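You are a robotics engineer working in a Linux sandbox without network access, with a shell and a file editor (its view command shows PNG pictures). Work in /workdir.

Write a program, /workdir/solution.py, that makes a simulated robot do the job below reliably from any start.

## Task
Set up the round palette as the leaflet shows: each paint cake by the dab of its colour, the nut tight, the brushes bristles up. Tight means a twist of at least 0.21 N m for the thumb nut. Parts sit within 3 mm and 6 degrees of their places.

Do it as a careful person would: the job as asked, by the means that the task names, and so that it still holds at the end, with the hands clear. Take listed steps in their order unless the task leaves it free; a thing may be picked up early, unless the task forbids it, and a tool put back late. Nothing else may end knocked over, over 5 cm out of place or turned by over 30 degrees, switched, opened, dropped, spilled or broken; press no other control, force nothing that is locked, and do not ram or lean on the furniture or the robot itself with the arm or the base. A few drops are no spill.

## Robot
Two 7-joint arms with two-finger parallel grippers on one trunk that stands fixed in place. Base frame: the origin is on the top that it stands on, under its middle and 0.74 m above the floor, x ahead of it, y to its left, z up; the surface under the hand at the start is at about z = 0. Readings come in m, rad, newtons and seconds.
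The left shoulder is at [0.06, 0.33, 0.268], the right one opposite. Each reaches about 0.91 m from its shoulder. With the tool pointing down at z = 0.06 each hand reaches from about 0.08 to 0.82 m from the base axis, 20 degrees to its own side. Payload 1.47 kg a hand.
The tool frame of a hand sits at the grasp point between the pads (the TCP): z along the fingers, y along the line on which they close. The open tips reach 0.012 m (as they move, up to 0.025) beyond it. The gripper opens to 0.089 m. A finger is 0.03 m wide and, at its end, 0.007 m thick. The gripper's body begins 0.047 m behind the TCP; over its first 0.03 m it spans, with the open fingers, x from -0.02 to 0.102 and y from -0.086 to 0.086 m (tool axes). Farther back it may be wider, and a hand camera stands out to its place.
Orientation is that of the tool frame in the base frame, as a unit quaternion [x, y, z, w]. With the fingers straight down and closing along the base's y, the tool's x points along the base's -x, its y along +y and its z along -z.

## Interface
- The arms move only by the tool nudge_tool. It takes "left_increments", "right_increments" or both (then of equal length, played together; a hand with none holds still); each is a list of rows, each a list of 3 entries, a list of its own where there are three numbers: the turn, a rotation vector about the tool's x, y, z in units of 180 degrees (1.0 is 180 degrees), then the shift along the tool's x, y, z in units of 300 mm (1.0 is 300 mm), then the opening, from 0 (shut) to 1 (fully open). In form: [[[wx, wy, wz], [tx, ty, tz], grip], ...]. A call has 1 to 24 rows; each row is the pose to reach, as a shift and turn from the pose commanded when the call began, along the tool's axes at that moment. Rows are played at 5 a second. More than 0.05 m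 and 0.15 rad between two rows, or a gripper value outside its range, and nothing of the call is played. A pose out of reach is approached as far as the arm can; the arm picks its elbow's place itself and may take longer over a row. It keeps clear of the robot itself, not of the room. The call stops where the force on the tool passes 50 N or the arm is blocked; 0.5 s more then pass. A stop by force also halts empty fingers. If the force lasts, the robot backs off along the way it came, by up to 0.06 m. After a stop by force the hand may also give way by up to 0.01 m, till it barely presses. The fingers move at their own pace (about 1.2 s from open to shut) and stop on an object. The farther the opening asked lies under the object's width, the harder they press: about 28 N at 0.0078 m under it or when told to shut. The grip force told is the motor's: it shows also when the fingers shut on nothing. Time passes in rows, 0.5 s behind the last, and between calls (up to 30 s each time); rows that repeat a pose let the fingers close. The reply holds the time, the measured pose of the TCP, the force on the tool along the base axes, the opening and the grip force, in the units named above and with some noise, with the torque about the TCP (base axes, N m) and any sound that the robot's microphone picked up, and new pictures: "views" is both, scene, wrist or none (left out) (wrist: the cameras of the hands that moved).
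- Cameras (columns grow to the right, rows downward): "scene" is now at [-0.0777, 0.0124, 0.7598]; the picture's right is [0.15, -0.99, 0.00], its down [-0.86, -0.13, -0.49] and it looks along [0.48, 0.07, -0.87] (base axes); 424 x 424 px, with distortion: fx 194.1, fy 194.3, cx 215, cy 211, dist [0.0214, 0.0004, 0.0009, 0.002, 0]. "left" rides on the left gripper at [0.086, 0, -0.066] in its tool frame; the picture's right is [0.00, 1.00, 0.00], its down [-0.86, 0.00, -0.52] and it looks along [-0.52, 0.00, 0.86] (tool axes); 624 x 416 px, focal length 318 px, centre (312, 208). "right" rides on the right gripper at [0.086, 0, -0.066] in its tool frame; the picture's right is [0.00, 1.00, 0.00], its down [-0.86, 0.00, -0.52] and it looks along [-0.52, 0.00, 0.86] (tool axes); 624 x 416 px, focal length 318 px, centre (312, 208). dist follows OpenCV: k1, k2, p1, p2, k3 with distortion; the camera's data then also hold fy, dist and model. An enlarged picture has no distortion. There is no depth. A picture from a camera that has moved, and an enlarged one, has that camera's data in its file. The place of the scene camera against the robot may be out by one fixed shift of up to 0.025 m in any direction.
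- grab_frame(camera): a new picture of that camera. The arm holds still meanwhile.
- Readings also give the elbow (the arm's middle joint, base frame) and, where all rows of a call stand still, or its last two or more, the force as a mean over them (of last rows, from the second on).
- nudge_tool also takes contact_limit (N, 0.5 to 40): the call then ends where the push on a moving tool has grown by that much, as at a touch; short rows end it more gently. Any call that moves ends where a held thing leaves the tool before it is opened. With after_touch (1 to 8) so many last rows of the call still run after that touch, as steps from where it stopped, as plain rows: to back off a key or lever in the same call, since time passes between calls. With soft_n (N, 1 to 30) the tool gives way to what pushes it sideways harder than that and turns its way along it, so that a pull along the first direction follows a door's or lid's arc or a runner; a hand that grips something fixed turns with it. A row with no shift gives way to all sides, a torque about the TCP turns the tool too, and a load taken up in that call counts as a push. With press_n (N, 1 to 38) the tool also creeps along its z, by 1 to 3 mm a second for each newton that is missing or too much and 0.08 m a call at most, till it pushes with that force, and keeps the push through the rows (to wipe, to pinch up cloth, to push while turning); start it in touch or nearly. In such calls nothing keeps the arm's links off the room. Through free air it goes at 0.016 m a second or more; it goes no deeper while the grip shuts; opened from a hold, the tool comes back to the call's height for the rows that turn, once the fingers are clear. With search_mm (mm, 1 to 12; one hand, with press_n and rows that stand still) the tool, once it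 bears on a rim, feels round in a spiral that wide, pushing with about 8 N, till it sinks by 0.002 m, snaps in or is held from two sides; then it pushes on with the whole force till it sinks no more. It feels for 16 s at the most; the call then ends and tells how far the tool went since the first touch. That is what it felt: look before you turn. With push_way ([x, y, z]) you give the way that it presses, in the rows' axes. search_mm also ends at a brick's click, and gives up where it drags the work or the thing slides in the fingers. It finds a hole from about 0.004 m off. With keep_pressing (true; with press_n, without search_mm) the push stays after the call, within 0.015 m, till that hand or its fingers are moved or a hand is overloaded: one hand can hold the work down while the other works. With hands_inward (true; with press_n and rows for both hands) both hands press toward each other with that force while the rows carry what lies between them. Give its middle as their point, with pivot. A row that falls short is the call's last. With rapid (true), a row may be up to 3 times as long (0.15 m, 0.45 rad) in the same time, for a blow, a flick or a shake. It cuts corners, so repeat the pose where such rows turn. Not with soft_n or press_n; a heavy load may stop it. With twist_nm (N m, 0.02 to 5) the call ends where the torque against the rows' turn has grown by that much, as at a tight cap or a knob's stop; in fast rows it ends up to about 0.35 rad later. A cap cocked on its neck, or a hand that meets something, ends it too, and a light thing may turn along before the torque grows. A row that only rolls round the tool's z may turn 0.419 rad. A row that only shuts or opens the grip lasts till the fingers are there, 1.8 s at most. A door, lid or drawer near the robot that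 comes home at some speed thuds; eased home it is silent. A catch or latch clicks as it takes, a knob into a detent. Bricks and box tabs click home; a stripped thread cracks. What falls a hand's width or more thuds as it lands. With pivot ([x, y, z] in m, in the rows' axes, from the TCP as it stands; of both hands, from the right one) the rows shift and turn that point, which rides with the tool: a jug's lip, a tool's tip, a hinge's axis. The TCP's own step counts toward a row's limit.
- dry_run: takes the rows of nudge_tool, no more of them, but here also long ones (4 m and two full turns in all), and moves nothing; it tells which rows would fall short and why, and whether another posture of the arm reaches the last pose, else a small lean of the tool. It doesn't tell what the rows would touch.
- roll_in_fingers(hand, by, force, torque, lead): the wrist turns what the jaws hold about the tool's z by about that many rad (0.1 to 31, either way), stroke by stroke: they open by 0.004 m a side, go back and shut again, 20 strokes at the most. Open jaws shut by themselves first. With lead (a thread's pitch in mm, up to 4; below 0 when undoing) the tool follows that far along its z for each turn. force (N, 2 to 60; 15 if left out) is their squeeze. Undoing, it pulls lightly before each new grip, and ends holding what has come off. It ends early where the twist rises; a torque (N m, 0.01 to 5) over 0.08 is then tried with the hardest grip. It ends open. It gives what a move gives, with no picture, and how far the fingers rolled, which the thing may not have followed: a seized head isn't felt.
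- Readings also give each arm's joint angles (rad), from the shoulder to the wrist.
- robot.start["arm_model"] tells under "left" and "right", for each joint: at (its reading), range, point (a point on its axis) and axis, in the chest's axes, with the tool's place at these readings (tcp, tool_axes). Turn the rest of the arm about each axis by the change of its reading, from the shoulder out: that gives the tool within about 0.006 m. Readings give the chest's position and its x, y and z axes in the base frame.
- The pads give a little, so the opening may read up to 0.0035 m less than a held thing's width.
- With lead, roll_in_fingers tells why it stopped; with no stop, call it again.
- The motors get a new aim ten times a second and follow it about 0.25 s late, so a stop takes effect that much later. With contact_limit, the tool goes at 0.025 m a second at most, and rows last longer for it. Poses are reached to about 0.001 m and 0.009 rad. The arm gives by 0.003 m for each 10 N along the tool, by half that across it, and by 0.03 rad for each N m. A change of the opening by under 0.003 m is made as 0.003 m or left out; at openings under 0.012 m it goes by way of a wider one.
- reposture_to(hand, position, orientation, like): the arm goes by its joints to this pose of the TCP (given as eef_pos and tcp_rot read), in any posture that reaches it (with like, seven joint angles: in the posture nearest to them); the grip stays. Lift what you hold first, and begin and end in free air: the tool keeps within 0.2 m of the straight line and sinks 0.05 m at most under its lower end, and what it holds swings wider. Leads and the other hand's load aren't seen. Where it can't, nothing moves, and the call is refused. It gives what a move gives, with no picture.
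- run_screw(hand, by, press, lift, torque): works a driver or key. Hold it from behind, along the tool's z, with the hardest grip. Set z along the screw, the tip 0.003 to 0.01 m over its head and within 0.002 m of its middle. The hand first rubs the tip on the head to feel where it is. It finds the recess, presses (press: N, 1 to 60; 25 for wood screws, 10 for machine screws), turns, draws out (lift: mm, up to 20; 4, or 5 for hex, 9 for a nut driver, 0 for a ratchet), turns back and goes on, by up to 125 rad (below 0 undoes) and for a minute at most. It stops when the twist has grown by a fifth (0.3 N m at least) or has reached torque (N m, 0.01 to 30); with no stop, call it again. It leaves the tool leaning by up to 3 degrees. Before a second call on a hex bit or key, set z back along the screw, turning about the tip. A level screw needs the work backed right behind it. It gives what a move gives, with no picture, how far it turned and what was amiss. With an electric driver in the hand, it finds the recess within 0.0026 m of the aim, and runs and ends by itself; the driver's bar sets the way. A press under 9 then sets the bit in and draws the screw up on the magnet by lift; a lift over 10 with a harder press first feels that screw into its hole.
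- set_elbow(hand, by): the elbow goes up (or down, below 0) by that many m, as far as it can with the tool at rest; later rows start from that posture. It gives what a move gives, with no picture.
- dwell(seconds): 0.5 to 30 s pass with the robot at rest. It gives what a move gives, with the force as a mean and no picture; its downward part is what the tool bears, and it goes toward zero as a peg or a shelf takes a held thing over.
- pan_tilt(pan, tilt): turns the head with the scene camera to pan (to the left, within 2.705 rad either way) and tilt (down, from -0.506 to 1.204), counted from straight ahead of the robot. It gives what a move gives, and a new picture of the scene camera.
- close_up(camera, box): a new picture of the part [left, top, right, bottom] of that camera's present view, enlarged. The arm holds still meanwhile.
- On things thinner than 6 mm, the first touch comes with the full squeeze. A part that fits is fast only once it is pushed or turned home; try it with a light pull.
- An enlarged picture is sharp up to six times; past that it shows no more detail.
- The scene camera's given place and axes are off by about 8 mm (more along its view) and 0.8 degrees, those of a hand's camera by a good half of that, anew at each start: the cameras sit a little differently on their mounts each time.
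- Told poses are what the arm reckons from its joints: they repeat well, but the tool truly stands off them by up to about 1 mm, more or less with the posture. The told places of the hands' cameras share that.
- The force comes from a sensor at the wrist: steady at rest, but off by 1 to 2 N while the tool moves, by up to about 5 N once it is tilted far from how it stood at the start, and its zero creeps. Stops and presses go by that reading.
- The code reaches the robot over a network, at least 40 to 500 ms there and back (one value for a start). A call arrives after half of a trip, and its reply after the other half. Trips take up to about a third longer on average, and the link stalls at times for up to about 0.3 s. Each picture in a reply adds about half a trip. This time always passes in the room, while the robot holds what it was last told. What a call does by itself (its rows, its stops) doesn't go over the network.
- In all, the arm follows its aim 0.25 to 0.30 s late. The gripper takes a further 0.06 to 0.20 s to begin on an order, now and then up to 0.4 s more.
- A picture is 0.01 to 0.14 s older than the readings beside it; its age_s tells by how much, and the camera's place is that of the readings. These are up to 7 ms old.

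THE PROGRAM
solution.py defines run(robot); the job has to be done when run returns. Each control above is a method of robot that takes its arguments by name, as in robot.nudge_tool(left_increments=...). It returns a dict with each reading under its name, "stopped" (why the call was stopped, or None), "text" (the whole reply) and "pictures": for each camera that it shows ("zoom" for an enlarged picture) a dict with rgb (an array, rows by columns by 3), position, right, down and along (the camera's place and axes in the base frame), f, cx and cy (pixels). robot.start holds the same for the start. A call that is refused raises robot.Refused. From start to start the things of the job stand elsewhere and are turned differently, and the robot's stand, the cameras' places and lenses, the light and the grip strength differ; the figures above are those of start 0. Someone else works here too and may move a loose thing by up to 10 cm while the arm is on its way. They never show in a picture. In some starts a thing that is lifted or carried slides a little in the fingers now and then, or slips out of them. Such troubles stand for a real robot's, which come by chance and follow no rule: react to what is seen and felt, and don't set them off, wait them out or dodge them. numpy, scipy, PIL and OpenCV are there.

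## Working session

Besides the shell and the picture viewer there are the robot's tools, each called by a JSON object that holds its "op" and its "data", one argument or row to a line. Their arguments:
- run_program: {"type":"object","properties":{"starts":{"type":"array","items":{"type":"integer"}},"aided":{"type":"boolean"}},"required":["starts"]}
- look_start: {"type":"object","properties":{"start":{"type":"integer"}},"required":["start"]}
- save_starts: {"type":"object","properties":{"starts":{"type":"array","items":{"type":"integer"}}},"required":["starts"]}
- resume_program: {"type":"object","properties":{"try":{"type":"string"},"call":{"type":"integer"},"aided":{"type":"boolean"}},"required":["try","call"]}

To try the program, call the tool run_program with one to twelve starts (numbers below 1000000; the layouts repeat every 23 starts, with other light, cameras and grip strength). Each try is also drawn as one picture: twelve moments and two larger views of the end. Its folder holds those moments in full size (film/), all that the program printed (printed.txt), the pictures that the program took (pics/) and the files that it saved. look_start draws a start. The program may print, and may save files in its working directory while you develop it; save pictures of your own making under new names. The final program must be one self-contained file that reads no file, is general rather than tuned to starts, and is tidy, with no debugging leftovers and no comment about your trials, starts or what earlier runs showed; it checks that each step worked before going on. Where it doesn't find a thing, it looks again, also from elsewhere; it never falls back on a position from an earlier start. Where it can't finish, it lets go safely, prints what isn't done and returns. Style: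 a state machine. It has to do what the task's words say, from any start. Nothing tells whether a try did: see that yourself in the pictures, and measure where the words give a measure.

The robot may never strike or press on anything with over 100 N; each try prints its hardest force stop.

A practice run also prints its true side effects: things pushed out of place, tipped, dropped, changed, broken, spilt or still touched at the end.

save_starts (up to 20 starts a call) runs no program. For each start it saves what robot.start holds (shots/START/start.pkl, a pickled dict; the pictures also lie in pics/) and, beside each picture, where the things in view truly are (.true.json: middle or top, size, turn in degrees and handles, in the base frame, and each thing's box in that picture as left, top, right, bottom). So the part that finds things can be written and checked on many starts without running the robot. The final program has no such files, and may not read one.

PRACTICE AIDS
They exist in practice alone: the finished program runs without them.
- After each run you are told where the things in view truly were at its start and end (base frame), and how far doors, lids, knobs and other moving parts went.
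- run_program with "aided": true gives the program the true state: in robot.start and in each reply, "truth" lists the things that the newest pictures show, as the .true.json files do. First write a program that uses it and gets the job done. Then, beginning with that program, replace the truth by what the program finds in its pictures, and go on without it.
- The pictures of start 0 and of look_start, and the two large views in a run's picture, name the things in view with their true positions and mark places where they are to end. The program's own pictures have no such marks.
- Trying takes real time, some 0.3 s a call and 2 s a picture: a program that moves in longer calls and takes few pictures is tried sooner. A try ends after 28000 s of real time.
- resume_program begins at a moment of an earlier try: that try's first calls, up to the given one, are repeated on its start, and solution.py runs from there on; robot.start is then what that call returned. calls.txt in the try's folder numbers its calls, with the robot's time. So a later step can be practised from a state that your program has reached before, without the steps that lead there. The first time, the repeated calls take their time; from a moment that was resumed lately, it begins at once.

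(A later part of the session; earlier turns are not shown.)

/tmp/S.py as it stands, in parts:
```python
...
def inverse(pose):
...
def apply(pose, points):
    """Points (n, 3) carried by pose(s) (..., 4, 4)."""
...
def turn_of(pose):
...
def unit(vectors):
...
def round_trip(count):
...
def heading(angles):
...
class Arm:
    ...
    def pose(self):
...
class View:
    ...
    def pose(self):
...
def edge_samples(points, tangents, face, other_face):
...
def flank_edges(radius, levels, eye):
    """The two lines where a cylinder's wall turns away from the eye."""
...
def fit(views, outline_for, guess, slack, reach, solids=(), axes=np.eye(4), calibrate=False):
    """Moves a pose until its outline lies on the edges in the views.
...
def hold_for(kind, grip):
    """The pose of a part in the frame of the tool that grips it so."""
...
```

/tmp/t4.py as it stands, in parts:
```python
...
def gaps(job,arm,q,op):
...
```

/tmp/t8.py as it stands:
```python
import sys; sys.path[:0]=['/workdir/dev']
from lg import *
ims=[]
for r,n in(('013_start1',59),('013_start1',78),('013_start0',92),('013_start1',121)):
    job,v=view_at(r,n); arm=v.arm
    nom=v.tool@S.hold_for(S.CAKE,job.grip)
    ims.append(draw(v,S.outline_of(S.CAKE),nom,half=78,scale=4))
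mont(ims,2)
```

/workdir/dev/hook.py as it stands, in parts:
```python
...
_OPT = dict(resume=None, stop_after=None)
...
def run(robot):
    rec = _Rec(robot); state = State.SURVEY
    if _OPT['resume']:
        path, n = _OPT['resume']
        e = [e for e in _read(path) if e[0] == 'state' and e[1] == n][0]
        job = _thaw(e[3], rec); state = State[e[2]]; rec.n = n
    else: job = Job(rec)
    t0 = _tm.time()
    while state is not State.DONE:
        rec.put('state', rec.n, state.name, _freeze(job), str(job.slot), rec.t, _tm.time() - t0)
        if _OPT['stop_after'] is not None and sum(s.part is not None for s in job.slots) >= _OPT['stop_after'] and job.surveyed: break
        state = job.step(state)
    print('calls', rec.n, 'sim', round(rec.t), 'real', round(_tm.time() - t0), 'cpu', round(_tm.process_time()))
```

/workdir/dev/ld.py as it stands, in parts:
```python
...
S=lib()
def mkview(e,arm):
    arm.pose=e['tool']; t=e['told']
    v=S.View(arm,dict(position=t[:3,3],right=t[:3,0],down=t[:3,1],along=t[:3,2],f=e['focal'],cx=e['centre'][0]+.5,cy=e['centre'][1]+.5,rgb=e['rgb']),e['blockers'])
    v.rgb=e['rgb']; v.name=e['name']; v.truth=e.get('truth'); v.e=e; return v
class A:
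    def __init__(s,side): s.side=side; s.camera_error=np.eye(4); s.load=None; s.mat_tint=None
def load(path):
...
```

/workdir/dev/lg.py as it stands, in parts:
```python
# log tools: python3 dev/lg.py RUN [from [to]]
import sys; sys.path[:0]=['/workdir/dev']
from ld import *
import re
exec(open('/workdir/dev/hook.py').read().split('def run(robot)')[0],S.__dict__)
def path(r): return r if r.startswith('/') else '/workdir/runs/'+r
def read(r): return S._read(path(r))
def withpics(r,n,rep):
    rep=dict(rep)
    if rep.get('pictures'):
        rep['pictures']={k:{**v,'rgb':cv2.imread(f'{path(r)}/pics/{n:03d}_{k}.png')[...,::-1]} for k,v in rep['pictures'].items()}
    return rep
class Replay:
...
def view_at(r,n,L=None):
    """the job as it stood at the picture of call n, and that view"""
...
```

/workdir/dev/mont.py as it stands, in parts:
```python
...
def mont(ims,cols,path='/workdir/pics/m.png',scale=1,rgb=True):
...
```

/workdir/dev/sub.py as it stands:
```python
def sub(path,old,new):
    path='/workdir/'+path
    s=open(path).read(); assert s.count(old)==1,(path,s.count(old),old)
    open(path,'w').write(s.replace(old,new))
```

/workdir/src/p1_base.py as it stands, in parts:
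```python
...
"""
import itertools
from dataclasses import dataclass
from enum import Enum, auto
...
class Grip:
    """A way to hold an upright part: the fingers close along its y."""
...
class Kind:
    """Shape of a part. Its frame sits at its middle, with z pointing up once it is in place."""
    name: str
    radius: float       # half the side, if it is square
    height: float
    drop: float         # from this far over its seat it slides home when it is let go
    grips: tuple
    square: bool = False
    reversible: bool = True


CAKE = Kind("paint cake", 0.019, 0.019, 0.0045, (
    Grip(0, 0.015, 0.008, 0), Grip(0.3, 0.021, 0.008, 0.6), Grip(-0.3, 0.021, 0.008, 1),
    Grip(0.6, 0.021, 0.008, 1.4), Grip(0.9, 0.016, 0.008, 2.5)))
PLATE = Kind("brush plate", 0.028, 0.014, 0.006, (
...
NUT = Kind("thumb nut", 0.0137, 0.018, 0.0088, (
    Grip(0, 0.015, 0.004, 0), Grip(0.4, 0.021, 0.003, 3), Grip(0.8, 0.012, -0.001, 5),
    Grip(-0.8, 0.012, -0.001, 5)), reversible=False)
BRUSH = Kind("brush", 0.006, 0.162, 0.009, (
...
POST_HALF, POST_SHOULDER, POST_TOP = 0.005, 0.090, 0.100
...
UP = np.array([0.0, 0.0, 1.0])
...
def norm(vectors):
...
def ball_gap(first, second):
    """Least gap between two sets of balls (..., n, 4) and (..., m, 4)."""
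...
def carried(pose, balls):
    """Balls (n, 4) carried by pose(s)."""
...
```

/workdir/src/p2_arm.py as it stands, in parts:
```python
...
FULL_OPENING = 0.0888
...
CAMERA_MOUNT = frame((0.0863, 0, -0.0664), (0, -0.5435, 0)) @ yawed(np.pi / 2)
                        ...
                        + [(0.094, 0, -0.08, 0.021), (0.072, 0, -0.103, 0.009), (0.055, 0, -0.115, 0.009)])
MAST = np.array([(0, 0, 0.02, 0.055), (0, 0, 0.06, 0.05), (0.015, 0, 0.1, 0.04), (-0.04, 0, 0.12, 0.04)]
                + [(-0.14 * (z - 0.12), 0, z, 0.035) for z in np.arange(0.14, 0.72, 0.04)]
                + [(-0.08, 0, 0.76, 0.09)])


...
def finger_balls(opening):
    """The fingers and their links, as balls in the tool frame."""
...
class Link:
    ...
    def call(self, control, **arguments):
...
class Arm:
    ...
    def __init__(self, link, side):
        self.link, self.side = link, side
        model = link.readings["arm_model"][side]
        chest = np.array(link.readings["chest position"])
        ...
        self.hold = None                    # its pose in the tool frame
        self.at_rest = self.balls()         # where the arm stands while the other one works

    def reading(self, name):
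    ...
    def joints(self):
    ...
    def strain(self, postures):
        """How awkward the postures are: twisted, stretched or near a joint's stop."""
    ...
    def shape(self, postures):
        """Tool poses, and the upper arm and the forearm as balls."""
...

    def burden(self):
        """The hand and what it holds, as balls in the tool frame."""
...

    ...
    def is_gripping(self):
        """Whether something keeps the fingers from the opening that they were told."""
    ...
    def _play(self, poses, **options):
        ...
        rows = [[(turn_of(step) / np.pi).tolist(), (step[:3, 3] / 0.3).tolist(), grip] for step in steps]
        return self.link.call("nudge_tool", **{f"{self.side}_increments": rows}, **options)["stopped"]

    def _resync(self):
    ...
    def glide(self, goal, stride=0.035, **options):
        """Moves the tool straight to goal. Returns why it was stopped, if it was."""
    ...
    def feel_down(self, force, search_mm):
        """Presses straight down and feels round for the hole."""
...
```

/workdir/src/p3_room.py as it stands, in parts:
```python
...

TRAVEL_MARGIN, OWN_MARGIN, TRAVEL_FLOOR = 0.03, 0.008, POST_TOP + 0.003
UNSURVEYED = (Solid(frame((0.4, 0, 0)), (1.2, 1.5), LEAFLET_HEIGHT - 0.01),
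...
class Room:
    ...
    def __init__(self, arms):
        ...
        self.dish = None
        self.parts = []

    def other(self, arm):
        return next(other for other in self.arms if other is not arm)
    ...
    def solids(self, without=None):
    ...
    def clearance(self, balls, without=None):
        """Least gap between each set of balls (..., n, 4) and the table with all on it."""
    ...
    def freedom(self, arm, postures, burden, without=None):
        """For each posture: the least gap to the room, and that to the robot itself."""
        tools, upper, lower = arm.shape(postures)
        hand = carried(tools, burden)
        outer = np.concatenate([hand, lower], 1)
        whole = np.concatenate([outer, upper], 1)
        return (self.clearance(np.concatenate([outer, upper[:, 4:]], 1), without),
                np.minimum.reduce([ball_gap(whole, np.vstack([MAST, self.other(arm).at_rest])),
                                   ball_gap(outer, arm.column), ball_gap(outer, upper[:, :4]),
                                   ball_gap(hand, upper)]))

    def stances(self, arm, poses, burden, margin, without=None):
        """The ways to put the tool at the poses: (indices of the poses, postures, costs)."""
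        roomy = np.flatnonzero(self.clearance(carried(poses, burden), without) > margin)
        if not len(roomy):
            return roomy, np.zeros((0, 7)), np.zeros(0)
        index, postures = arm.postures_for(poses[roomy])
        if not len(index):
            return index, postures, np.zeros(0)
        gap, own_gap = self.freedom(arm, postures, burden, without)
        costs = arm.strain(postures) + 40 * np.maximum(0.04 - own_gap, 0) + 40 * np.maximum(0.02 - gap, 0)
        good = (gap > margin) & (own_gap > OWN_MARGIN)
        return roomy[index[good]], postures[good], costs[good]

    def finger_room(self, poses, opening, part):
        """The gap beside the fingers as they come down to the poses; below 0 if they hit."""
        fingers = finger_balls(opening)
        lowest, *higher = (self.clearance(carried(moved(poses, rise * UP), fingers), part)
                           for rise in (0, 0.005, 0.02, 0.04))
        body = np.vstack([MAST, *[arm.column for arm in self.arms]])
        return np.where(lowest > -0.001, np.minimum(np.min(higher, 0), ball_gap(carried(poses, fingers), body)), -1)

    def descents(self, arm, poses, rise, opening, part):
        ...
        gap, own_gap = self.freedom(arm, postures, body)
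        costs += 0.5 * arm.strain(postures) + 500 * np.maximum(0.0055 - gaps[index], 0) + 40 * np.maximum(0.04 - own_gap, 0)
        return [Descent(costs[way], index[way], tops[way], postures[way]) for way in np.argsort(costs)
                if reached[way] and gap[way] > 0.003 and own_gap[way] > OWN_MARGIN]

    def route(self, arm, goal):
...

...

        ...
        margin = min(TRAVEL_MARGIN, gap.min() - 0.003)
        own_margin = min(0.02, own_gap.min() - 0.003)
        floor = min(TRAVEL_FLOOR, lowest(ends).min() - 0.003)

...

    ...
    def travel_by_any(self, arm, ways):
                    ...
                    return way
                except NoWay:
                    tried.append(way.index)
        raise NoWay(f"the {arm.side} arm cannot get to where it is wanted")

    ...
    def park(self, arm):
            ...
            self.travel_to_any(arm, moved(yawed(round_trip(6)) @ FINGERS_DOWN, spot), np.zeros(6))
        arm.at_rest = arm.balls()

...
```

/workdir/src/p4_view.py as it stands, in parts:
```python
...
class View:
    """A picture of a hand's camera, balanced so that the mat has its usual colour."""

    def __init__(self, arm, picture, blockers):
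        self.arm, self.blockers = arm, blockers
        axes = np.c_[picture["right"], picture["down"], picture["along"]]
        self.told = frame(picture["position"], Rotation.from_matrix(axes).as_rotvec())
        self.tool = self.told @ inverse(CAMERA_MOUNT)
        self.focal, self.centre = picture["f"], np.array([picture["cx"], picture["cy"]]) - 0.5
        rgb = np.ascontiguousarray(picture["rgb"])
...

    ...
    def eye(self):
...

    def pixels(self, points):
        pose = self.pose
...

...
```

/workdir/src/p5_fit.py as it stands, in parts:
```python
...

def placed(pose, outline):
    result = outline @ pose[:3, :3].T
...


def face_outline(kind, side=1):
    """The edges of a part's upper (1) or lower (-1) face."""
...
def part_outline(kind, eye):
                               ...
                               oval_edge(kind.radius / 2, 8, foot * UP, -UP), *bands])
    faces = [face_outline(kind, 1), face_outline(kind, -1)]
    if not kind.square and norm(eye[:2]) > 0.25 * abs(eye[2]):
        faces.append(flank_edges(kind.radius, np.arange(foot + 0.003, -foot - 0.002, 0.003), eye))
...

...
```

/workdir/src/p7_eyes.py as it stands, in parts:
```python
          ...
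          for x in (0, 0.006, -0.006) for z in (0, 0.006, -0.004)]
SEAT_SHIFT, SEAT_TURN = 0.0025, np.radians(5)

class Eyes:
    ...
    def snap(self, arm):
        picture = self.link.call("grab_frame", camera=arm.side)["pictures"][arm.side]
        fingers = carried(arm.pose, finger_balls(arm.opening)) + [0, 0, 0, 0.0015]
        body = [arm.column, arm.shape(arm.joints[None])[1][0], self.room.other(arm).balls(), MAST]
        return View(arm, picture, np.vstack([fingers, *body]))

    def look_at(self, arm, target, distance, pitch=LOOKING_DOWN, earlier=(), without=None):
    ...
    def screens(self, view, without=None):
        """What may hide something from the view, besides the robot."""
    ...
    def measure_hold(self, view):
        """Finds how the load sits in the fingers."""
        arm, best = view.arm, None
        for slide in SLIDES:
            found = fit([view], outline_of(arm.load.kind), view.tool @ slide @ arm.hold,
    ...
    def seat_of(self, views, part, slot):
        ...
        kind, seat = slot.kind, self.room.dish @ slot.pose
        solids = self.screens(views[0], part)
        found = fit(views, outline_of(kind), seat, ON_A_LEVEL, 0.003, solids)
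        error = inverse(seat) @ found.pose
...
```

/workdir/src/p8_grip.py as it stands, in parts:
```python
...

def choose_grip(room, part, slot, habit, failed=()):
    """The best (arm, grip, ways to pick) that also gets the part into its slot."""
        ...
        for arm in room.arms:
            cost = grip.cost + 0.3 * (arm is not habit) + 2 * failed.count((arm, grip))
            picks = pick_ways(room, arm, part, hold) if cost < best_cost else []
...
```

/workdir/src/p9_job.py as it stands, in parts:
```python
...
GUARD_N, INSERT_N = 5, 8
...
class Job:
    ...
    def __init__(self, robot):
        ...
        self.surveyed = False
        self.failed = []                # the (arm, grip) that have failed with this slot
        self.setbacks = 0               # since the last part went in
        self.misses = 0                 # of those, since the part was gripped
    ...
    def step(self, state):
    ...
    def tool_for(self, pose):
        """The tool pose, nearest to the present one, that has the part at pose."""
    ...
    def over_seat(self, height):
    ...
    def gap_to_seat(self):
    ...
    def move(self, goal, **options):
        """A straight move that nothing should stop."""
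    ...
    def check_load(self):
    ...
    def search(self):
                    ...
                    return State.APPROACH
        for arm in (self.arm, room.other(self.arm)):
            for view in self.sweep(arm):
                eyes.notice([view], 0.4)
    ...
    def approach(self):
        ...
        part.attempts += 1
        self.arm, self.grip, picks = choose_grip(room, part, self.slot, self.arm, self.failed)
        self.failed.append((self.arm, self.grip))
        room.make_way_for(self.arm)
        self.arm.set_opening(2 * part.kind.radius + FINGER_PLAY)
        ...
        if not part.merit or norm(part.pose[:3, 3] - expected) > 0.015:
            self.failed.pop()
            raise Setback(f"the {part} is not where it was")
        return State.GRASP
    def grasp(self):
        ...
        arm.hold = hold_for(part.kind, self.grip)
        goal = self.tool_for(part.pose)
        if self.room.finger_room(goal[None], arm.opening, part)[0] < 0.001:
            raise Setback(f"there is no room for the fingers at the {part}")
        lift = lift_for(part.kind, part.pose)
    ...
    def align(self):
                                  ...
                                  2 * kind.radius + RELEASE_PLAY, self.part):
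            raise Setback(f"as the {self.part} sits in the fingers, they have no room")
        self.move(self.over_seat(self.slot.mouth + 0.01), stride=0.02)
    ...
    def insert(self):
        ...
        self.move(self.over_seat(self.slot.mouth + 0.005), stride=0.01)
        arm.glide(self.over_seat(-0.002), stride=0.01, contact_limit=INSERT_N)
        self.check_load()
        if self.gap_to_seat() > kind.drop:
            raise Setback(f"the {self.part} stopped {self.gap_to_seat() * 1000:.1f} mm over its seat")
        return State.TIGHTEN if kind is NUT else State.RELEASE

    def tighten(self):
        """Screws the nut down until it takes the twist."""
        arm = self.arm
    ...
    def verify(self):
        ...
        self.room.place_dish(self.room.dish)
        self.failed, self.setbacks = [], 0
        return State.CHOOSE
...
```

```bash
cd /workdir; sed -n '84,100p' runs/013_start1/calls.txt | tr '\n' ';'; echo; python3 - <<'E'
import sys; sys.path[:0]=['dev']
from sub import sub
sub('dev/lg.py','''def withpics(r,n,rep):
    rep=dict(rep)
    if rep.get('pictures'):
        rep['pictures']={k:{**v,'rgb':cv2.imread(f'{path(r)}/pics/{n:03d}_{k}.png')[...,::-1]} for k,v in rep['pictures'].items()}
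''','''import functools
@functools.cache
def picfiles(r):
    ns=[e[1] for e in read(r) if e[0]=='call' and e[2]=='grab_frame']
    fs=sorted(glob.glob(path(r)+'/pics/*.png'),key=lambda f:int(f.split('/')[-1].split('_')[0]))
    return dict(zip(ns,fs[len(fs)-len(ns):]))
def withpics(r,n,rep):
    rep=dict(rep)
    if rep.get('pictures'):
        rep['pictures']={k:{**v,'rgb':cv2.imread(picfiles(r)[n])[...,::-1]} for k,v in rep['pictures'].items()}
''')
sub('dev/lg.py','def read(r): return','import functools\n@functools.cache\ndef read(r): return')
E
sed -i 's/121))/123))/' /tmp/t8.py; python3 /tmp/t8.py
```

```text
84 150.2 s reposture_to;85 152.9 s reposture_to;86 154.0 s nudge_tool;87 157.1 s reposture_to;88 159.4 s nudge_tool;89 160.5 s nudge_tool;90 162.1 s nudge_tool;91 165.6 s reposture_to;92 165.8 s grab_frame;93 167.2 s nudge_tool;94 170.3 s nudge_tool;95 172.2 s nudge_tool;96 174.1 s nudge_tool;97 176.7 s reposture_to;98 178.9 s reposture_to;99 179.0 s grab_frame;100 181.0 s nudge_tool;
```

View /workdir/pics/m.png

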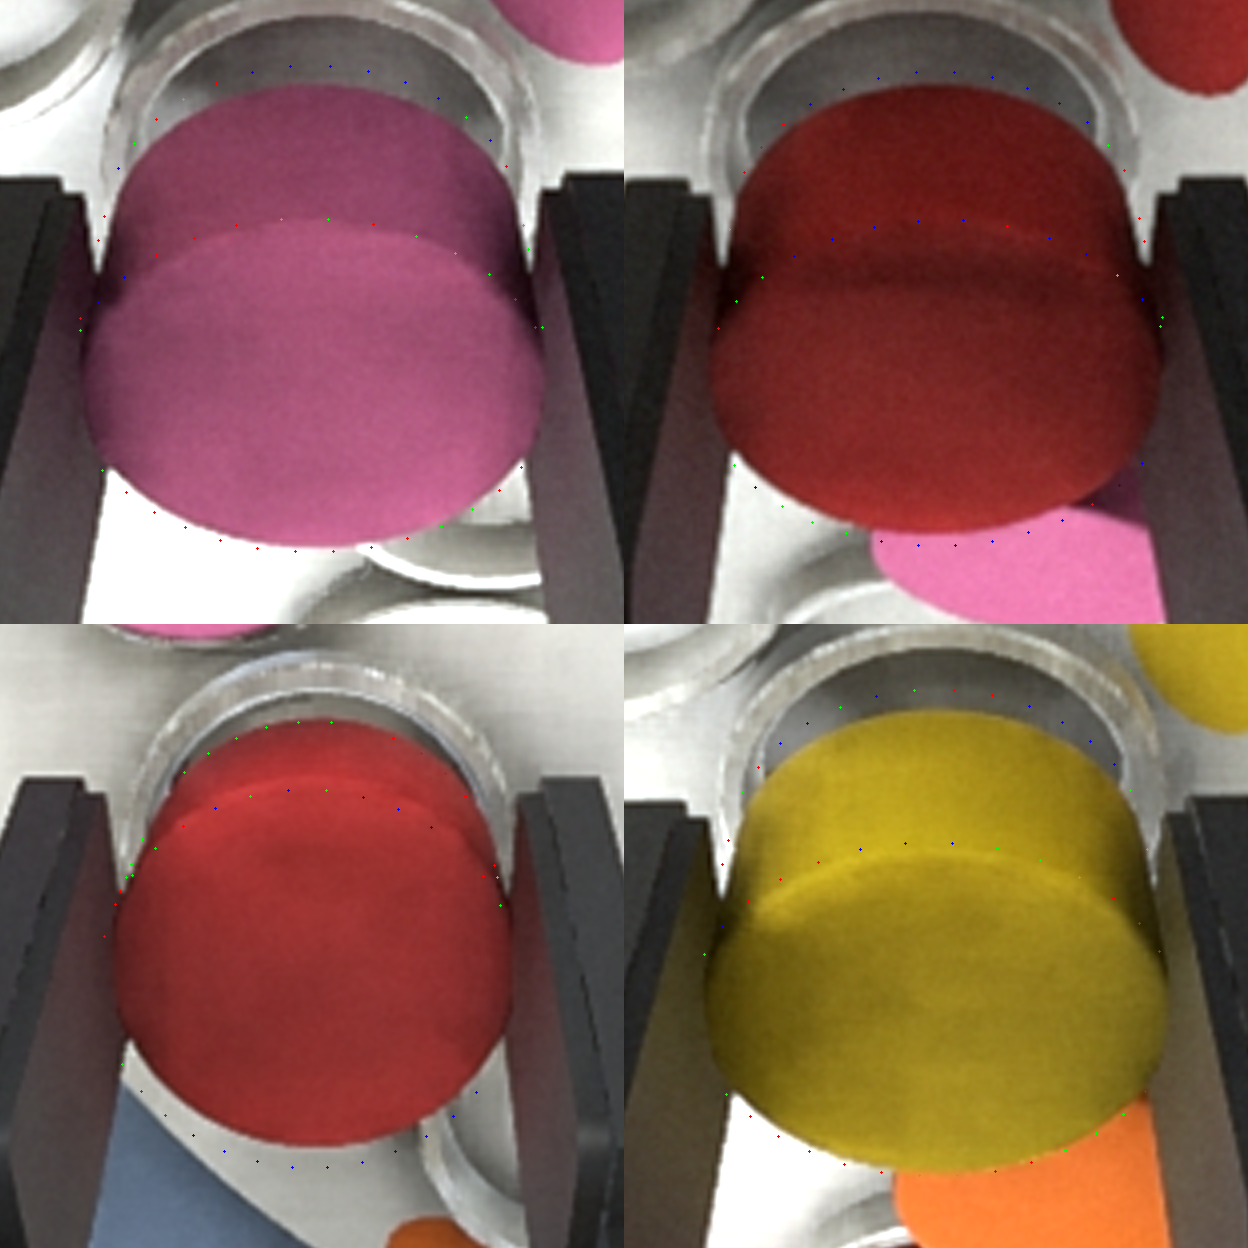

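```bash
cd /workdir; cat > /tmp/t9.py <<'E'
import sys; sys.path[:0]=['/workdir/dev']
from lg import *
def outline(R,H,f):
    def o(eye):
        out=S.heading(S.round_trip(48)); parts=[]
        for side in(1,-1):
            face=side*S.UP; c=out*(R-f)+face*(H/2-f); d=S.unit(eye-c); a=np.sum(d*out,1); b=d@face
            m=S.unit(abs(b)[:,None]*out+abs(a)[:,None]*face); k=a*b<0
            parts.append(S.edge_samples(c+f*m,np.cross(S.UP,out),d,d)[k])
        parts.append(S.flank_edges(R,np.linspace(-H/2+0.002,H/2-0.002,8),eye))
        return np.concatenate(parts)
    return o
V=[]
for r in('013_start0','013_start1','013_start3'):
    L=read(r)
    for e in L:
        if e[0]=='state' and e[2]=='INSERT':
            for n in(e[1],e[1]-2):
                job,v=view_at(r,n); t=[t for t in v.truth if str(job.part) in t['name']]
                if t: V.append((job,v,np.array(t[0]['centre']),t[0]['tilt'])); v.blockers=v.blockers[34:]
print(len(V))
N=np.array([v.tool[:3,:3].T@(S.apply(v.tool,S.hold_for(S.CAKE,job.grip)[None,:3,3])[0]-t) for job,v,t,_ in V])*1000
print('nominal',N.mean(0),N.std(0))
for R,H,f in((.019,.019,0),(.019,.019,.001),(.019,.019,.002),(.019,.019,.003),(.0187,.019,.002)):
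  for slack in((0.004,0.0007,0.004,0.01,0.12,0.02),(0.002,0.0007,0.001,0.01,0.03,0.02)):
    E=[]
    for job,v,t,tilt in V:
        g=v.tool@S.hold_for(S.CAKE,job.grip)
        F=S.fit([v],outline(R,H,f),g,slack,0.003,axes=v.tool)
        E.append([*v.tool[:3,:3].T@(F.pose[:3,3]-t)*1000,np.degrees(S.turn_of(S.inverse(v.tool)@F.pose@S.inverse(g)@v.tool)[1]),F.support])
    E=np.array(E); print(R,H,f,slack[2],E.mean(0).round(2),E.std(0).round(2),E[:,4].min().round(2))
E
python3 /tmp/t9.py
```

```text
28
nominal [ 0.2023 -0.0002 -0.3075] [1.0694 0.5912 0.6069]
0.019 0.019 0 0.004 [-2.68  0.09  2.52  2.07  0.92] [0.86 0.66 0.42 1.46 0.04] 0.84
0.019 0.019 0 0.001 [-2.55  0.09  2.39  2.11  0.92] [0.84 0.66 0.42 1.06 0.03] 0.86
0.019 0.019 0.001 0.004 [-1.47  0.08  1.29  1.15  0.94] [0.75 0.68 0.38 0.63 0.04] 0.8
0.019 0.019 0.001 0.001 [-1.43  0.09  1.25  1.07  0.94] [0.73 0.68 0.38 0.56 0.04] 0.8
0.019 0.019 0.002 0.004 [-0.51  0.09  0.37 -0.76  0.94] [0.7  0.69 0.41 0.49 0.04] 0.83
0.019 0.019 0.002 0.001 [-0.48  0.1   0.32 -0.57  0.94] [0.71 0.7  0.41 0.43 0.04] 0.83
0.019 0.019 0.003 0.004 [ 0.18  0.08 -0.26 -3.07  0.93] [0.73 0.7  0.62 1.11 0.04] 0.83
0.019 0.019 0.003 0.001 [ 0.32  0.09 -0.48 -2.16  0.93] [0.72 0.7  0.57 0.95 0.05] 0.77
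0.0187 0.019 0.002 0.004 [ 0.66  0.1  -0.79 -0.27  0.94] [0.73 0.7  0.44 0.53 0.04] 0.84
0.0187 0.019 0.002 0.001 [ 0.65  0.1  -0.78 -0.27  0.94] [0.73 0.7  0.44 0.44 0.04] 0.84
```

```bash
cd /workdir; cat > /tmp/t10.py <<'E'
import sys; sys.path[:0]=['/workdir/dev']
from ld import *
L=pickle.load(open('runs/007_start0/log.pkl','rb'))+pickle.load(open('runs/008_start0/log.pkl','rb'))
ims=[]
for nm in('pheld','phover','shover','nhover'):
    e=[e for e in L if e['name']==nm][0]; c={'pheld':(312,300,115),'phover':(312,300,115),'shover':(312,250,100),'nhover':(312,262,70)}[nm]
    x,y,h=c; ims.append(cv2.resize(e['rgb'][max(y-h,0):y+h,x-h:x+h],(600,600),interpolation=cv2.INTER_CUBIC))
mont(ims,2)
E
python3 /tmp/t10.py
```

```text
(no output)
```

View /workdir/pics/m.png

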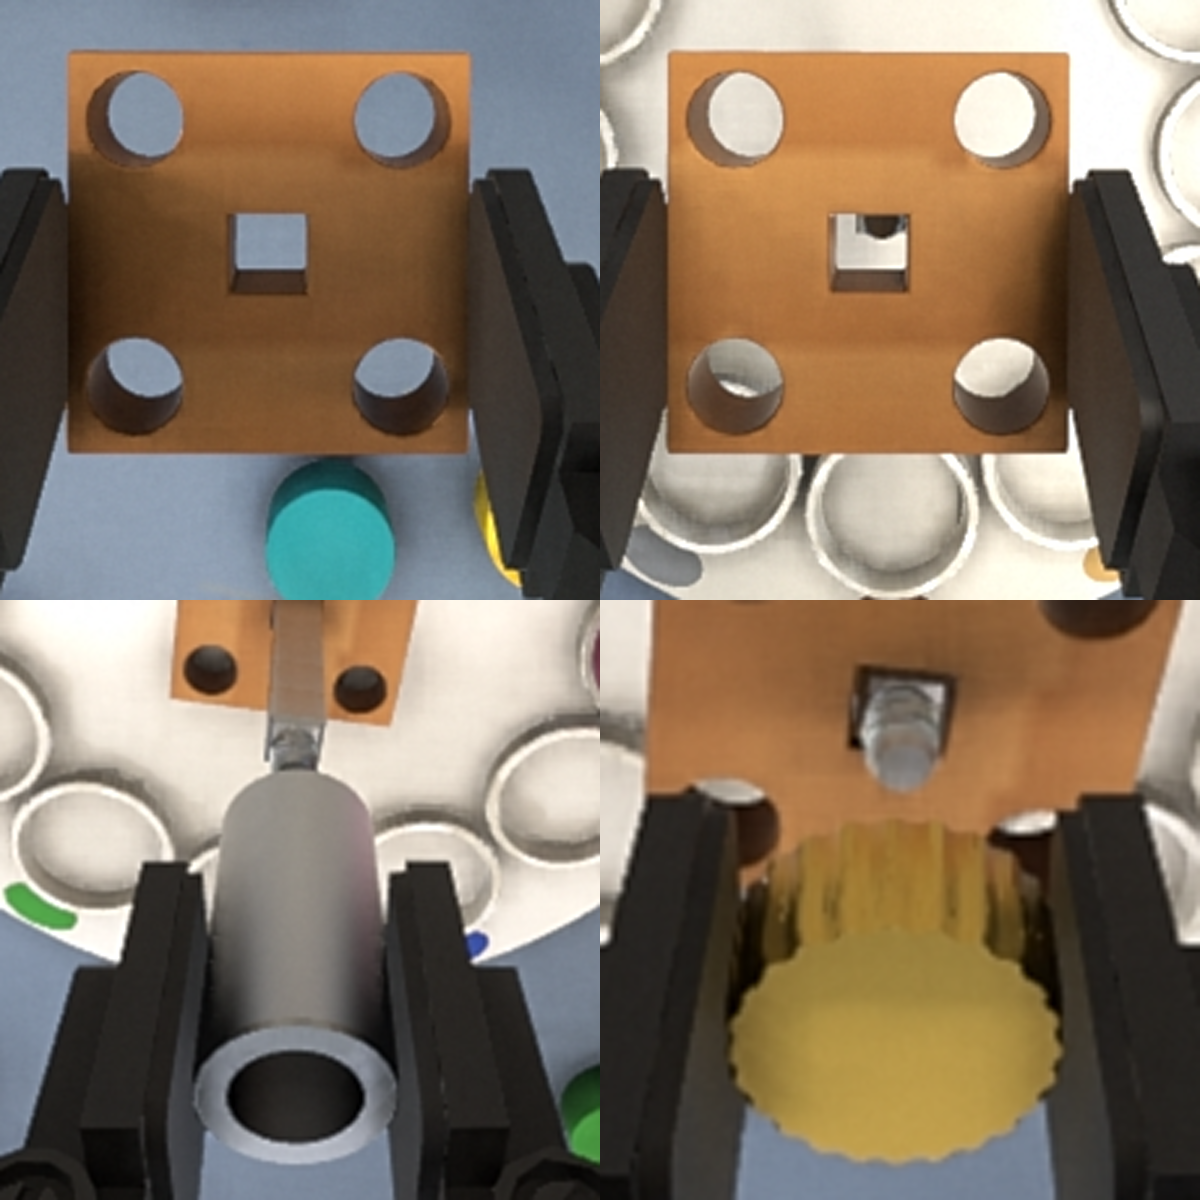

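```bash
cd /workdir; python3 - <<'E'
import sys; sys.path[:0]=['dev']
from sub import sub
# kit
sub('src/p1_base.py','''    square: bool = False
''','''    rounding: float = 0.0       # radius of its rims
    square: bool = False
''')
sub('src/p1_base.py','''CAKE = Kind("paint cake", 0.019, 0.019, 0.0045, (
    Grip(0, 0.015, 0.008, 0), Grip(0.3, 0.021, 0.008, 0.6), Grip(-0.3, 0.021, 0.008, 1),
    Grip(0.6, 0.021, 0.008, 1.4), Grip(0.9, 0.016, 0.008, 2.5)))''','''CAKE = Kind("paint cake", 0.0189, 0.019, 0.003, (
    Grip(0, 0.015, 0.008, 0), Grip(0.3, 0.021, 0.008, 0.6), Grip(-0.3, 0.021, 0.008, 1),
    Grip(0.6, 0.021, 0.008, 1.4), Grip(-0.6, 0.018, 0.008, 2), Grip(0.9, 0.016, 0.008, 2.5)),
    rounding=0.002)''')
sub('src/p1_base.py','''Grip(0, 0.015, 0.004, 0), Grip(0.4, 0.021, 0.003, 3), Grip(0.8, 0.012, -0.001, 5),
    Grip(-0.8, 0.012, -0.001, 5))''','''Grip(0, 0.015, 0.004, 0), Grip(0.4, 0.021, 0.003, 3), Grip(-0.4, 0.018, 0.003, 3.5),
    Grip(0.8, 0.012, -0.001, 5), Grip(-0.8, 0.012, -0.001, 5))''')
# outlines
sub('src/p5_fit.py','''def placed(pose''','''def rounded_edges(kind, eye):
    """Where the rounded rims of a cylinder turn away from the eye."""
    outward = np.tile(heading(round_trip(48)), (2, 1))
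    face = np.outer(np.repeat([1, -1], 48), UP)
    cores = outward * (kind.radius - kind.rounding) + face * (kind.height / 2 - kind.rounding)
    sight = unit(eye - cores)
    on_wall, on_face = (np.sum(sight * normal, 1, keepdims=True) for normal in (outward, face))
    points = cores + kind.rounding * unit(np.abs(on_face) * outward + np.abs(on_wall) * face)
    return edge_samples(points, np.cross(UP, outward), sight, sight)[(on_wall * on_face)[:, 0] < 0]


def placed(pose''')
sub('src/p5_fit.py','''    faces = [face_outline(kind, 1), face_outline(kind, -1)]
''','''    faces = [rounded_edges(kind, eye)] if kind.rounding else [face_outline(kind, 1), face_outline(kind, -1)]
''')
# arm
sub('src/p2_arm.py','''MAST = np.array([(0, 0, 0.02, 0.055), (0, 0, 0.06, 0.05), (0.015, 0, 0.1, 0.04), (-0.04, 0, 0.12, 0.04)]
                + [(-0.14 * (z - 0.12), 0, z, 0.035) for z in np.arange(0.14, 0.72, 0.04)]
                + [(-0.08, 0, 0.76, 0.09)])
''','''MAST = np.array([(0, 0, 0.02, 0.03), (0, 0, 0.06, 0.025), (0, 0, 0.1, 0.022), (-0.04, 0, 0.12, 0.025)]
                + [(-0.14 * (z - 0.12), 0, z, 0.022) for z in np.arange(0.14, 0.72, 0.03)]
                + [(-0.08, 0, 0.76, 0.08)])
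''')
sub('src/p2_arm.py','''        return self.link.call("nudge_tool", **{f"{self.side}_increments": rows}, **options)["stopped"]
''','''        reply = self.link.call("nudge_tool", **{f"{self.side}_increments": rows}, **options)
        return reply["stopped"] or next((f"{key}: {reply[key]}" for key in reply if "out of reach" in key), None)
''')
sub('src/p2_arm.py','''        self.at_rest = self.balls()         # where the arm stands while the other one works
''','''        self.at_rest = self.keep_out()      # where the arm stands while the other one works
''')
sub('src/p2_arm.py','''    def burden(self):''','''    def keep_out(self):
        """The room that the robot keeps free round this arm; more round the links that move."""
        balls = self.balls()
        balls[len(self.column):, 3] += 0.015
        return balls

    def burden(self):''')
# room
sub('src/p3_room.py','0.03, 0.008, POST_TOP + 0.003','0.03, 0.028, POST_TOP + 0.003')
sub('src/p3_room.py','arm.at_rest = arm.balls()','arm.at_rest = arm.keep_out()')
sub('src/p3_room.py','''        """For each posture: the least gap to the room, and that to the robot itself."""
        tools, upper, lower = arm.shape(postures)
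        hand = carried(tools, burden)
        outer = np.concatenate([hand, lower], 1)
        whole = np.concatenate([outer, upper], 1)
        return (self.clearance(np.concatenate([outer, upper[:, 4:]], 1), without),
                np.minimum.reduce([ball_gap(whole, np.vstack([MAST, self.other(arm).at_rest])),
                                   ball_gap(outer, arm.column), ball_gap(outer, upper[:, :4]),
                                   ball_gap(hand, upper)]))
''','''        """For each posture: the least gap to the room, and that to the robot itself.

        The robot guards itself as though its fingers were wide open.
        """
        tools, upper, lower = arm.shape(postures)
        hand = carried(tools, np.vstack([burden, finger_balls(FULL_OPENING)]))
        outer = np.concatenate([hand, lower], 1)
        whole = np.concatenate([outer, upper], 1)
        return (self.clearance(np.concatenate([hand[:, :len(burden)], lower, upper[:, 4:]], 1), without),
                np.minimum.reduce([ball_gap(whole, np.vstack([MAST, self.other(arm).at_rest])),
                                   ball_gap(outer, arm.column), ball_gap(outer, upper[:, :4]),
                                   ball_gap(hand, upper)]))

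    def shun(self, arm, pose):
        """Notes a tool pose that has led to trouble; the like of it is chosen less readily."""
        self.shunned.append((arm, pose))

    def dislike(self, arm, poses, gap, own_gap):
        """The cost of tool poses: for tight quarters, for reaching across and for past trouble."""
        costs = 40 * np.maximum(0.02 - gap, 0) + 60 * np.maximum(0.055 - own_gap, 0)
        costs += 2 * np.maximum(-arm.outward * poses[:, 1, 3], 0)
        for pose in (pose for whose, pose in self.shunned if whose is arm):
            steps = inverse(pose) @ poses
            costs += 3 * np.exp(-(norm(steps[:, :3, 3]) / 0.04) ** 2 - (norm(turn_of(steps)) / 0.4) ** 2)
        return costs
''')
sub('src/p3_room.py','''        costs = arm.strain(postures) + 40 * np.maximum(0.04 - own_gap, 0) + 40 * np.maximum(0.02 - gap, 0)
''','''        costs = arm.strain(postures) + self.dislike(arm, poses[roomy[index]], gap, own_gap)
''')
sub('src/p3_room.py','''        costs += 0.5 * arm.strain(postures) + 500 * np.maximum(0.0055 - gaps[index], 0) + 40 * np.maximum(0.04 - own_gap, 0)
''','''        costs += 0.5 * arm.strain(postures) + self.dislike(arm, tops, gap, own_gap)
        costs += 500 * np.maximum(0.0055 - gaps[index], 0)
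''')
sub('src/p3_room.py','''        self.parts = []
''','''        self.parts = []
        self.shunned = []
''')
sub('src/p3_room.py','own_margin = min(0.02, own_gap.min() - 0.003)','own_margin = min(0.045, own_gap.min() - 0.003)')
sub('src/p3_room.py','''                except NoWay:
                    tried.append(way.index)''','''                except NoWay:
                    tried.append(way.index)
                    self.shun(arm, way.top)''')
sub('src/p3_room.py','''        body = np.vstack([MAST, *[arm.column for arm in self.arms]])
        return np.where(lowest > -0.001, np.minimum(np.min(higher, 0), ball_gap(carried(poses, fingers), body)), -1)
''','''        return np.where(lowest > -0.001, np.min(higher, 0), -1)
''')
sub('src/p8_grip.py','def choose_grip(room, part, slot, habit, failed=()):','def choose_grip(room, part, slot, habit):')
sub('src/p8_grip.py',' + 2 * failed.count((arm, grip))','')
# eyes
sub('src/p7_eyes.py','''        fingers = carried(arm.pose, finger_balls(arm.opening)) + [0, 0, 0, 0.0015]
        body = [arm.column, arm.shape(arm.joints[None])[1][0], self.room.other(arm).balls(), MAST]
        return View(arm, picture, np.vstack([fingers, *body]))
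''','''        body = [arm.column, arm.shape(arm.joints[None])[1][0], self.room.other(arm).balls(), MAST]
        return View(arm, picture, np.vstack(body))
''')
sub('src/p4_view.py','''        self.arm, self.blockers = arm, blockers
''','')
sub('src/p4_view.py','''        self.tool = self.told @ inverse(CAMERA_MOUNT)
''','''        self.arm, self.tool = arm, self.told @ inverse(CAMERA_MOUNT)
        fingers = carried(self.tool, finger_balls(arm.opening)) + [0, 0, 0, 0.0015]
        self.blockers = np.vstack([fingers, body])
''')
sub('src/p4_view.py','def __init__(self, arm, picture, blockers):','def __init__(self, arm, picture, body):')
sub('src/p4_view.py','''    def pixels(self''','''    def between_fingers(self):
        """The same view for what lies between the pads, which nothing hides."""
        view = copy(self)
        view.blockers = np.zeros((0, 4))
        return view

    def pixels(self''')
sub('src/p1_base.py','import itertools\n','from copy import copy\n')
sub('src/p7_eyes.py','''        arm, best = view.arm, None
''','''        arm, view, best = view.arm, view.between_fingers(), None
''')
sub('src/p7_eyes.py','''        solids = self.screens(views[0], part)
''','''        solids = self.room.solids(part)
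''')
sub('src/p7_eyes.py','SEAT_SHIFT, SEAT_TURN = 0.0025,','SEAT_SHIFT, SEAT_TURN = 0.002,')
# job
sub('src/p9_job.py','''        self.failed = []                # the (arm, grip) that have failed with this slot
''','')
sub('src/p9_job.py','''self.arm, self.failed)
        self.failed.append((self.arm, self.grip))
''','''self.arm)
''')
sub('src/p9_job.py','''            self.failed.pop()
''','')
sub('src/p9_job.py','''        goal = self.tool_for(part.pose)
''','''        goal = self.tool_for(part.pose)
        self.room.shun(arm, goal)
''')
sub('src/p9_job.py','self.failed, self.setbacks = [], 0','self.room.shunned, self.setbacks = [], 0')
sub('src/p9_job.py','''        arm.glide(self.over_seat(-0.002), stride=0.01, contact_limit=INSERT_N)
        self.check_load()
        if self.gap_to_seat() > kind.drop:
''','''        arm.glide(self.over_seat(-0.002), stride=0.01, contact_limit=INSERT_N)
        for _ in range(2):
            if self.gap_to_seat() > kind.drop and arm.is_gripping():
                arm.feel_down(INSERT_N + 2, 4)
        self.check_load()
        if self.gap_to_seat() > kind.drop:
            self.room.shun(arm, self.over_seat(0))
''')
sub('src/p9_job.py','''they have no room")''','''they have no room")''')
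sub('dev/hook.py',"        state = job.step(state)\n","        if job.setbacks >= _OPT.get('setbacks', 5): print('DEV STOP'); break\n        state = job.step(state)\n")
sub('dev/ld.py',"rgb=e['rgb']),e['blockers'])","rgb=e['rgb']),e['blockers'][34:])")
sub('dev/ld.py',"s.load=None;","s.load=None; s.opening=0.012;")
E
sed -i "s/c=\[t for t in T if (str(p) in t\['name'\])\]/c=[t for t in T if {'brush':'class brush'}.get(str(p),str(p))==t['name']]/; s/default//; s/+\[9\])\*1000)/+[0.099])*1000)/" /tmp/t2.py; cp /tmp/t2.py dev/plan.py
(OMP_NUM_THREADS=1 python3 /tmp/t2.py 0 1 2 3 4 5 > /tmp/a.txt 2>&1 & OMP_NUM_THREADS=1 python3 /tmp/t2.py 6 7 8 9 10 11 > /tmp/b.txt 2>&1; wait); cat /tmp/a.txt /tmp/b.txt
```

```text
0 errs [ 1  2  2  2  2  2  3  4  2  3  1  2  3  2  2 99 99 99 99 99] t 21
   pin:r0(0,0) red:r1(0,0) ora:r0(1,0) yel:l0(0,0) gre:l0(0,0) tea:l0(0,0) blu:r0(0,0) pur:r0(0,0) bla:l1(0,0) gre:l0(1,0) bro:l1(0,0) bei:l2(1,0) woo:l0(0,0) bor:r0(0,1) woo:l0(0,0) bra:r0(0,0) lac:r1(1,0) lac:r1(1,0) lac:l1(1,0) lac:l1(1,0) cpu 9 sim 182 64
1 errs [ 1  1  1  1  2  1  1  1  1  1  1  1  1  0  1 99 99 99 99 99] t 20
   pin:r0(0,0) red:r1(0,0) ora:l2(0,0) yel:l0(0,0) gre:r1(1,0) tea:l0(0,0) blu:r0(0,0) pur:r0(0,0) bla:l0(0,0) gre:l0(1,0) bro:l4(0,0) bei:l4(1,0) woo:l0(0,0) bor:l0(1,1) woo:l0(0,0) bra:r0(0,0) lac:l1(1,0) lac:r2(1,0) lac:r2(1,1) lac:l1(1,0) cpu 11 sim 173 64
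2 errs [ 1  2  1  2  2  2  1  1  1  1  2  1  1  2  2 99 99 99 99 99] t 24
   pin:r0(0,0) red:r1(0,0) ora:r0(0,0) yel:l0(0,0) gre:l0(0,0) tea:l0(0,0) blu:l0(0,0) pur:r0(0,0) bla:l1(0,0) gre:l0(1,0) bro:l0(0,0) bei:l2(1,0) woo:l0(0,0) bor:l2(1,0) woo:l1(0,0) bra:r0(0,0) lac:r1(1,0) lac:l1(1,0) lac:l2(1,0) lac:r1(1,1) cpu 9 sim 155 60
3 errs [ 2  1  2  2  2  2  2  2  2  2  2  2  1  2  1 99 99 99 14  2] t 20
   pin:l0(0,0) red:r1(0,0) ora:l4(1,0) yel:l0(0,0) gre:l1(0,0) tea:l0(0,0) blu:l0(0,0) pur:l0(0,0) bla:l1(0,0) gre:l0(0,0) bro:l1(0,0) bei:l4(2,0) woo:l0(0,0) bor:l0(0,1) woo:l0(0,0) bra:l0(0,0) lac:l1(1,0) lac:l1(1,0) lac:l2(1,0) lac:r1(1,1) cpu 10 sim 167 55
4 errs [ 1  1  2  1  1  1  2  3  1  2  1  2  1  1  1 99 17  3 99 99] t 23
   pin:r0(0,0) red:r4(0,0) ora:r0(0,0) yel:r0(0,0) gre:r1(0,0) tea:r2(0,1) blu:r3(0,0) pur:r1(0,0) bla:r0(0,0) gre:r0(0,0) bro:r0(0,0) bei:r2(5,0) woo:r0(0,0) bor:r0(0,1) woo:r0(0,0) bra:r0(0,0) lac:r2(1,0) lac:r1(1,0) lac:r1(0,0) lac:r2(0,0) cpu 11 sim 162 52
5 errs [ 1  1  1  1  1  2  1  1  1  1  1  1  1  2  0 99 48  4 99 99] t 22
   pin:l0(1,0) red:l0(0,0) ora:l4(0,0) yel:l0(0,0) gre:l0(1,0) tea:l0(0,0) blu:l0(0,0) pur:l0(0,0) bla:l0(0,0) gre:l0(0,0) bro:l0(0,0) bei:l4(0,0) woo:l0(0,0) bor:l0(0,1) woo:l0(0,0) bra:l0(0,0) lac:l1(1,0) lac:l1(1,0) lac:l1(1,0) lac:r1(1,1) cpu 8 sim 137 52
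6 errs [ 1  1  1  1  1  1  1  1  1  1  1  1  1  1  1 99 99 99 99 99] t 21
   pin:l0(1,0) red:r1(0,0) ora:l1(0,0) yel:l0(0,0) gre:l0(0,0) tea:l0(0,0) blu:l0(0,0) pur:r0(0,0) bla:l0(0,0) gre:l0(0,0) bro:l0(0,0) bei:l4(0,0) woo:l0(0,0) bor:l0(0,1) woo:l0(0,0) bra:r0(0,0) lac:r1(1,0) lac:l1(1,0) lac:r1(1,1) lac:l1(1,0) cpu 10 sim 170 66
7 errs [ 1  3  1  1  1  1  2  2  2  1  1  2  1  1  1 99 99 99 99 99] t 20
   pin:r0(0,0) red:r1(0,0) ora:l2(1,0) yel:l0(0,0) gre:l2(0,0) tea:l0(0,0) blu:l0(0,0) pur:r0(0,0) bla:l1(0,0) gre:l0(0,0) bro:l1(0,0) bei:l2(0,0) woo:l0(0,0) bor:l0(0,1) woo:l0(0,0) bra:l0(1,0) lac:l1(1,0) lac:l1(1,0) lac:r1(2,1) lac:r1(2,0) cpu 10 sim 172 60
8 errs [ 1  4  3  1  3  1  3  3  2  2  1  3  2  3  1 99 99 99 99 99] t 24
   pin:r0(1,0) red:r2(0,0) ora:l0(1,0) yel:l0(0,0) gre:l0(0,0) tea:l0(0,0) blu:r0(0,0) pur:r0(0,0) bla:l0(0,0) gre:l0(1,0) bro:l1(0,0) bei:l4(0,0) woo:l0(0,0) bor:r0(0,1) woo:l0(0,0) bra:l0(0,0) lac:l1(1,0) lac:l1(2,0) lac:r1(2,1) lac:l2(0,0) cpu 10 sim 159 64
9 errs [ 1  1  1  1  1  1  1  2  1  3  1  2  2  1  1 99  3 15  3  4] t 21
   pin:l0(0,0) red:l0(0,0) ora:l4(0,0) yel:l0(0,0) gre:l1(0,0) tea:l0(0,0) blu:l0(0,0) pur:l0(0,0) bla:l1(0,0) gre:l0(0,0) bro:l1(0,0) bei:l1(0,0) woo:l0(0,0) bor:l1(0,0) woo:l0(0,0) bra:l0(0,0) lac:l1(0,0) lac:r2(0,1) lac:l1(0,0) lac:r1(0,1) cpu 8 sim 173 53
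10 errs [ 1  1  1  1  1  1  1  1  1  1  1  1  0  1  2 99 99 99 99 99] t 22
   pin:r1(1,0) red:r4(0,1) ora:l1(0,0) yel:l0(0,0) gre:r2(1,0) tea:l0(0,0) blu:r1(0,0) pur:r0(0,0) bla:l0(0,0) gre:r0(0,0) bro:l0(0,0) bei:l4(0,0) woo:l0(0,0) bor:r0(0,1) !!brush plate:the left arm cannot get to where it is wanted bra:r0(0,0) lac:r1(1,0) lac:l1(2,0) lac:l1(1,1) lac:r1(1,1) cpu 23 sim 179 73
11 errs [ 1  1  2  1  2  2  1  1  1  2  1  3  1  2  1 99 16  2 99 99] t 24
   pin:r0(0,0) red:r4(0,0) ora:r0(0,0) yel:r0(0,0) gre:r4(1,0) tea:r1(0,0) blu:r1(0,0) pur:r0(0,0) bla:r0(0,0) gre:r0(0,0) bro:r0(0,0) bei:r0(1,0) woo:r0(0,0) bor:r0(0,1) woo:r0(0,0) bra:r0(1,0) lac:r2(1,0) lac:r1(1,0) lac:r1(0,0) lac:r1(1,0) cpu 9 sim 151 53
```

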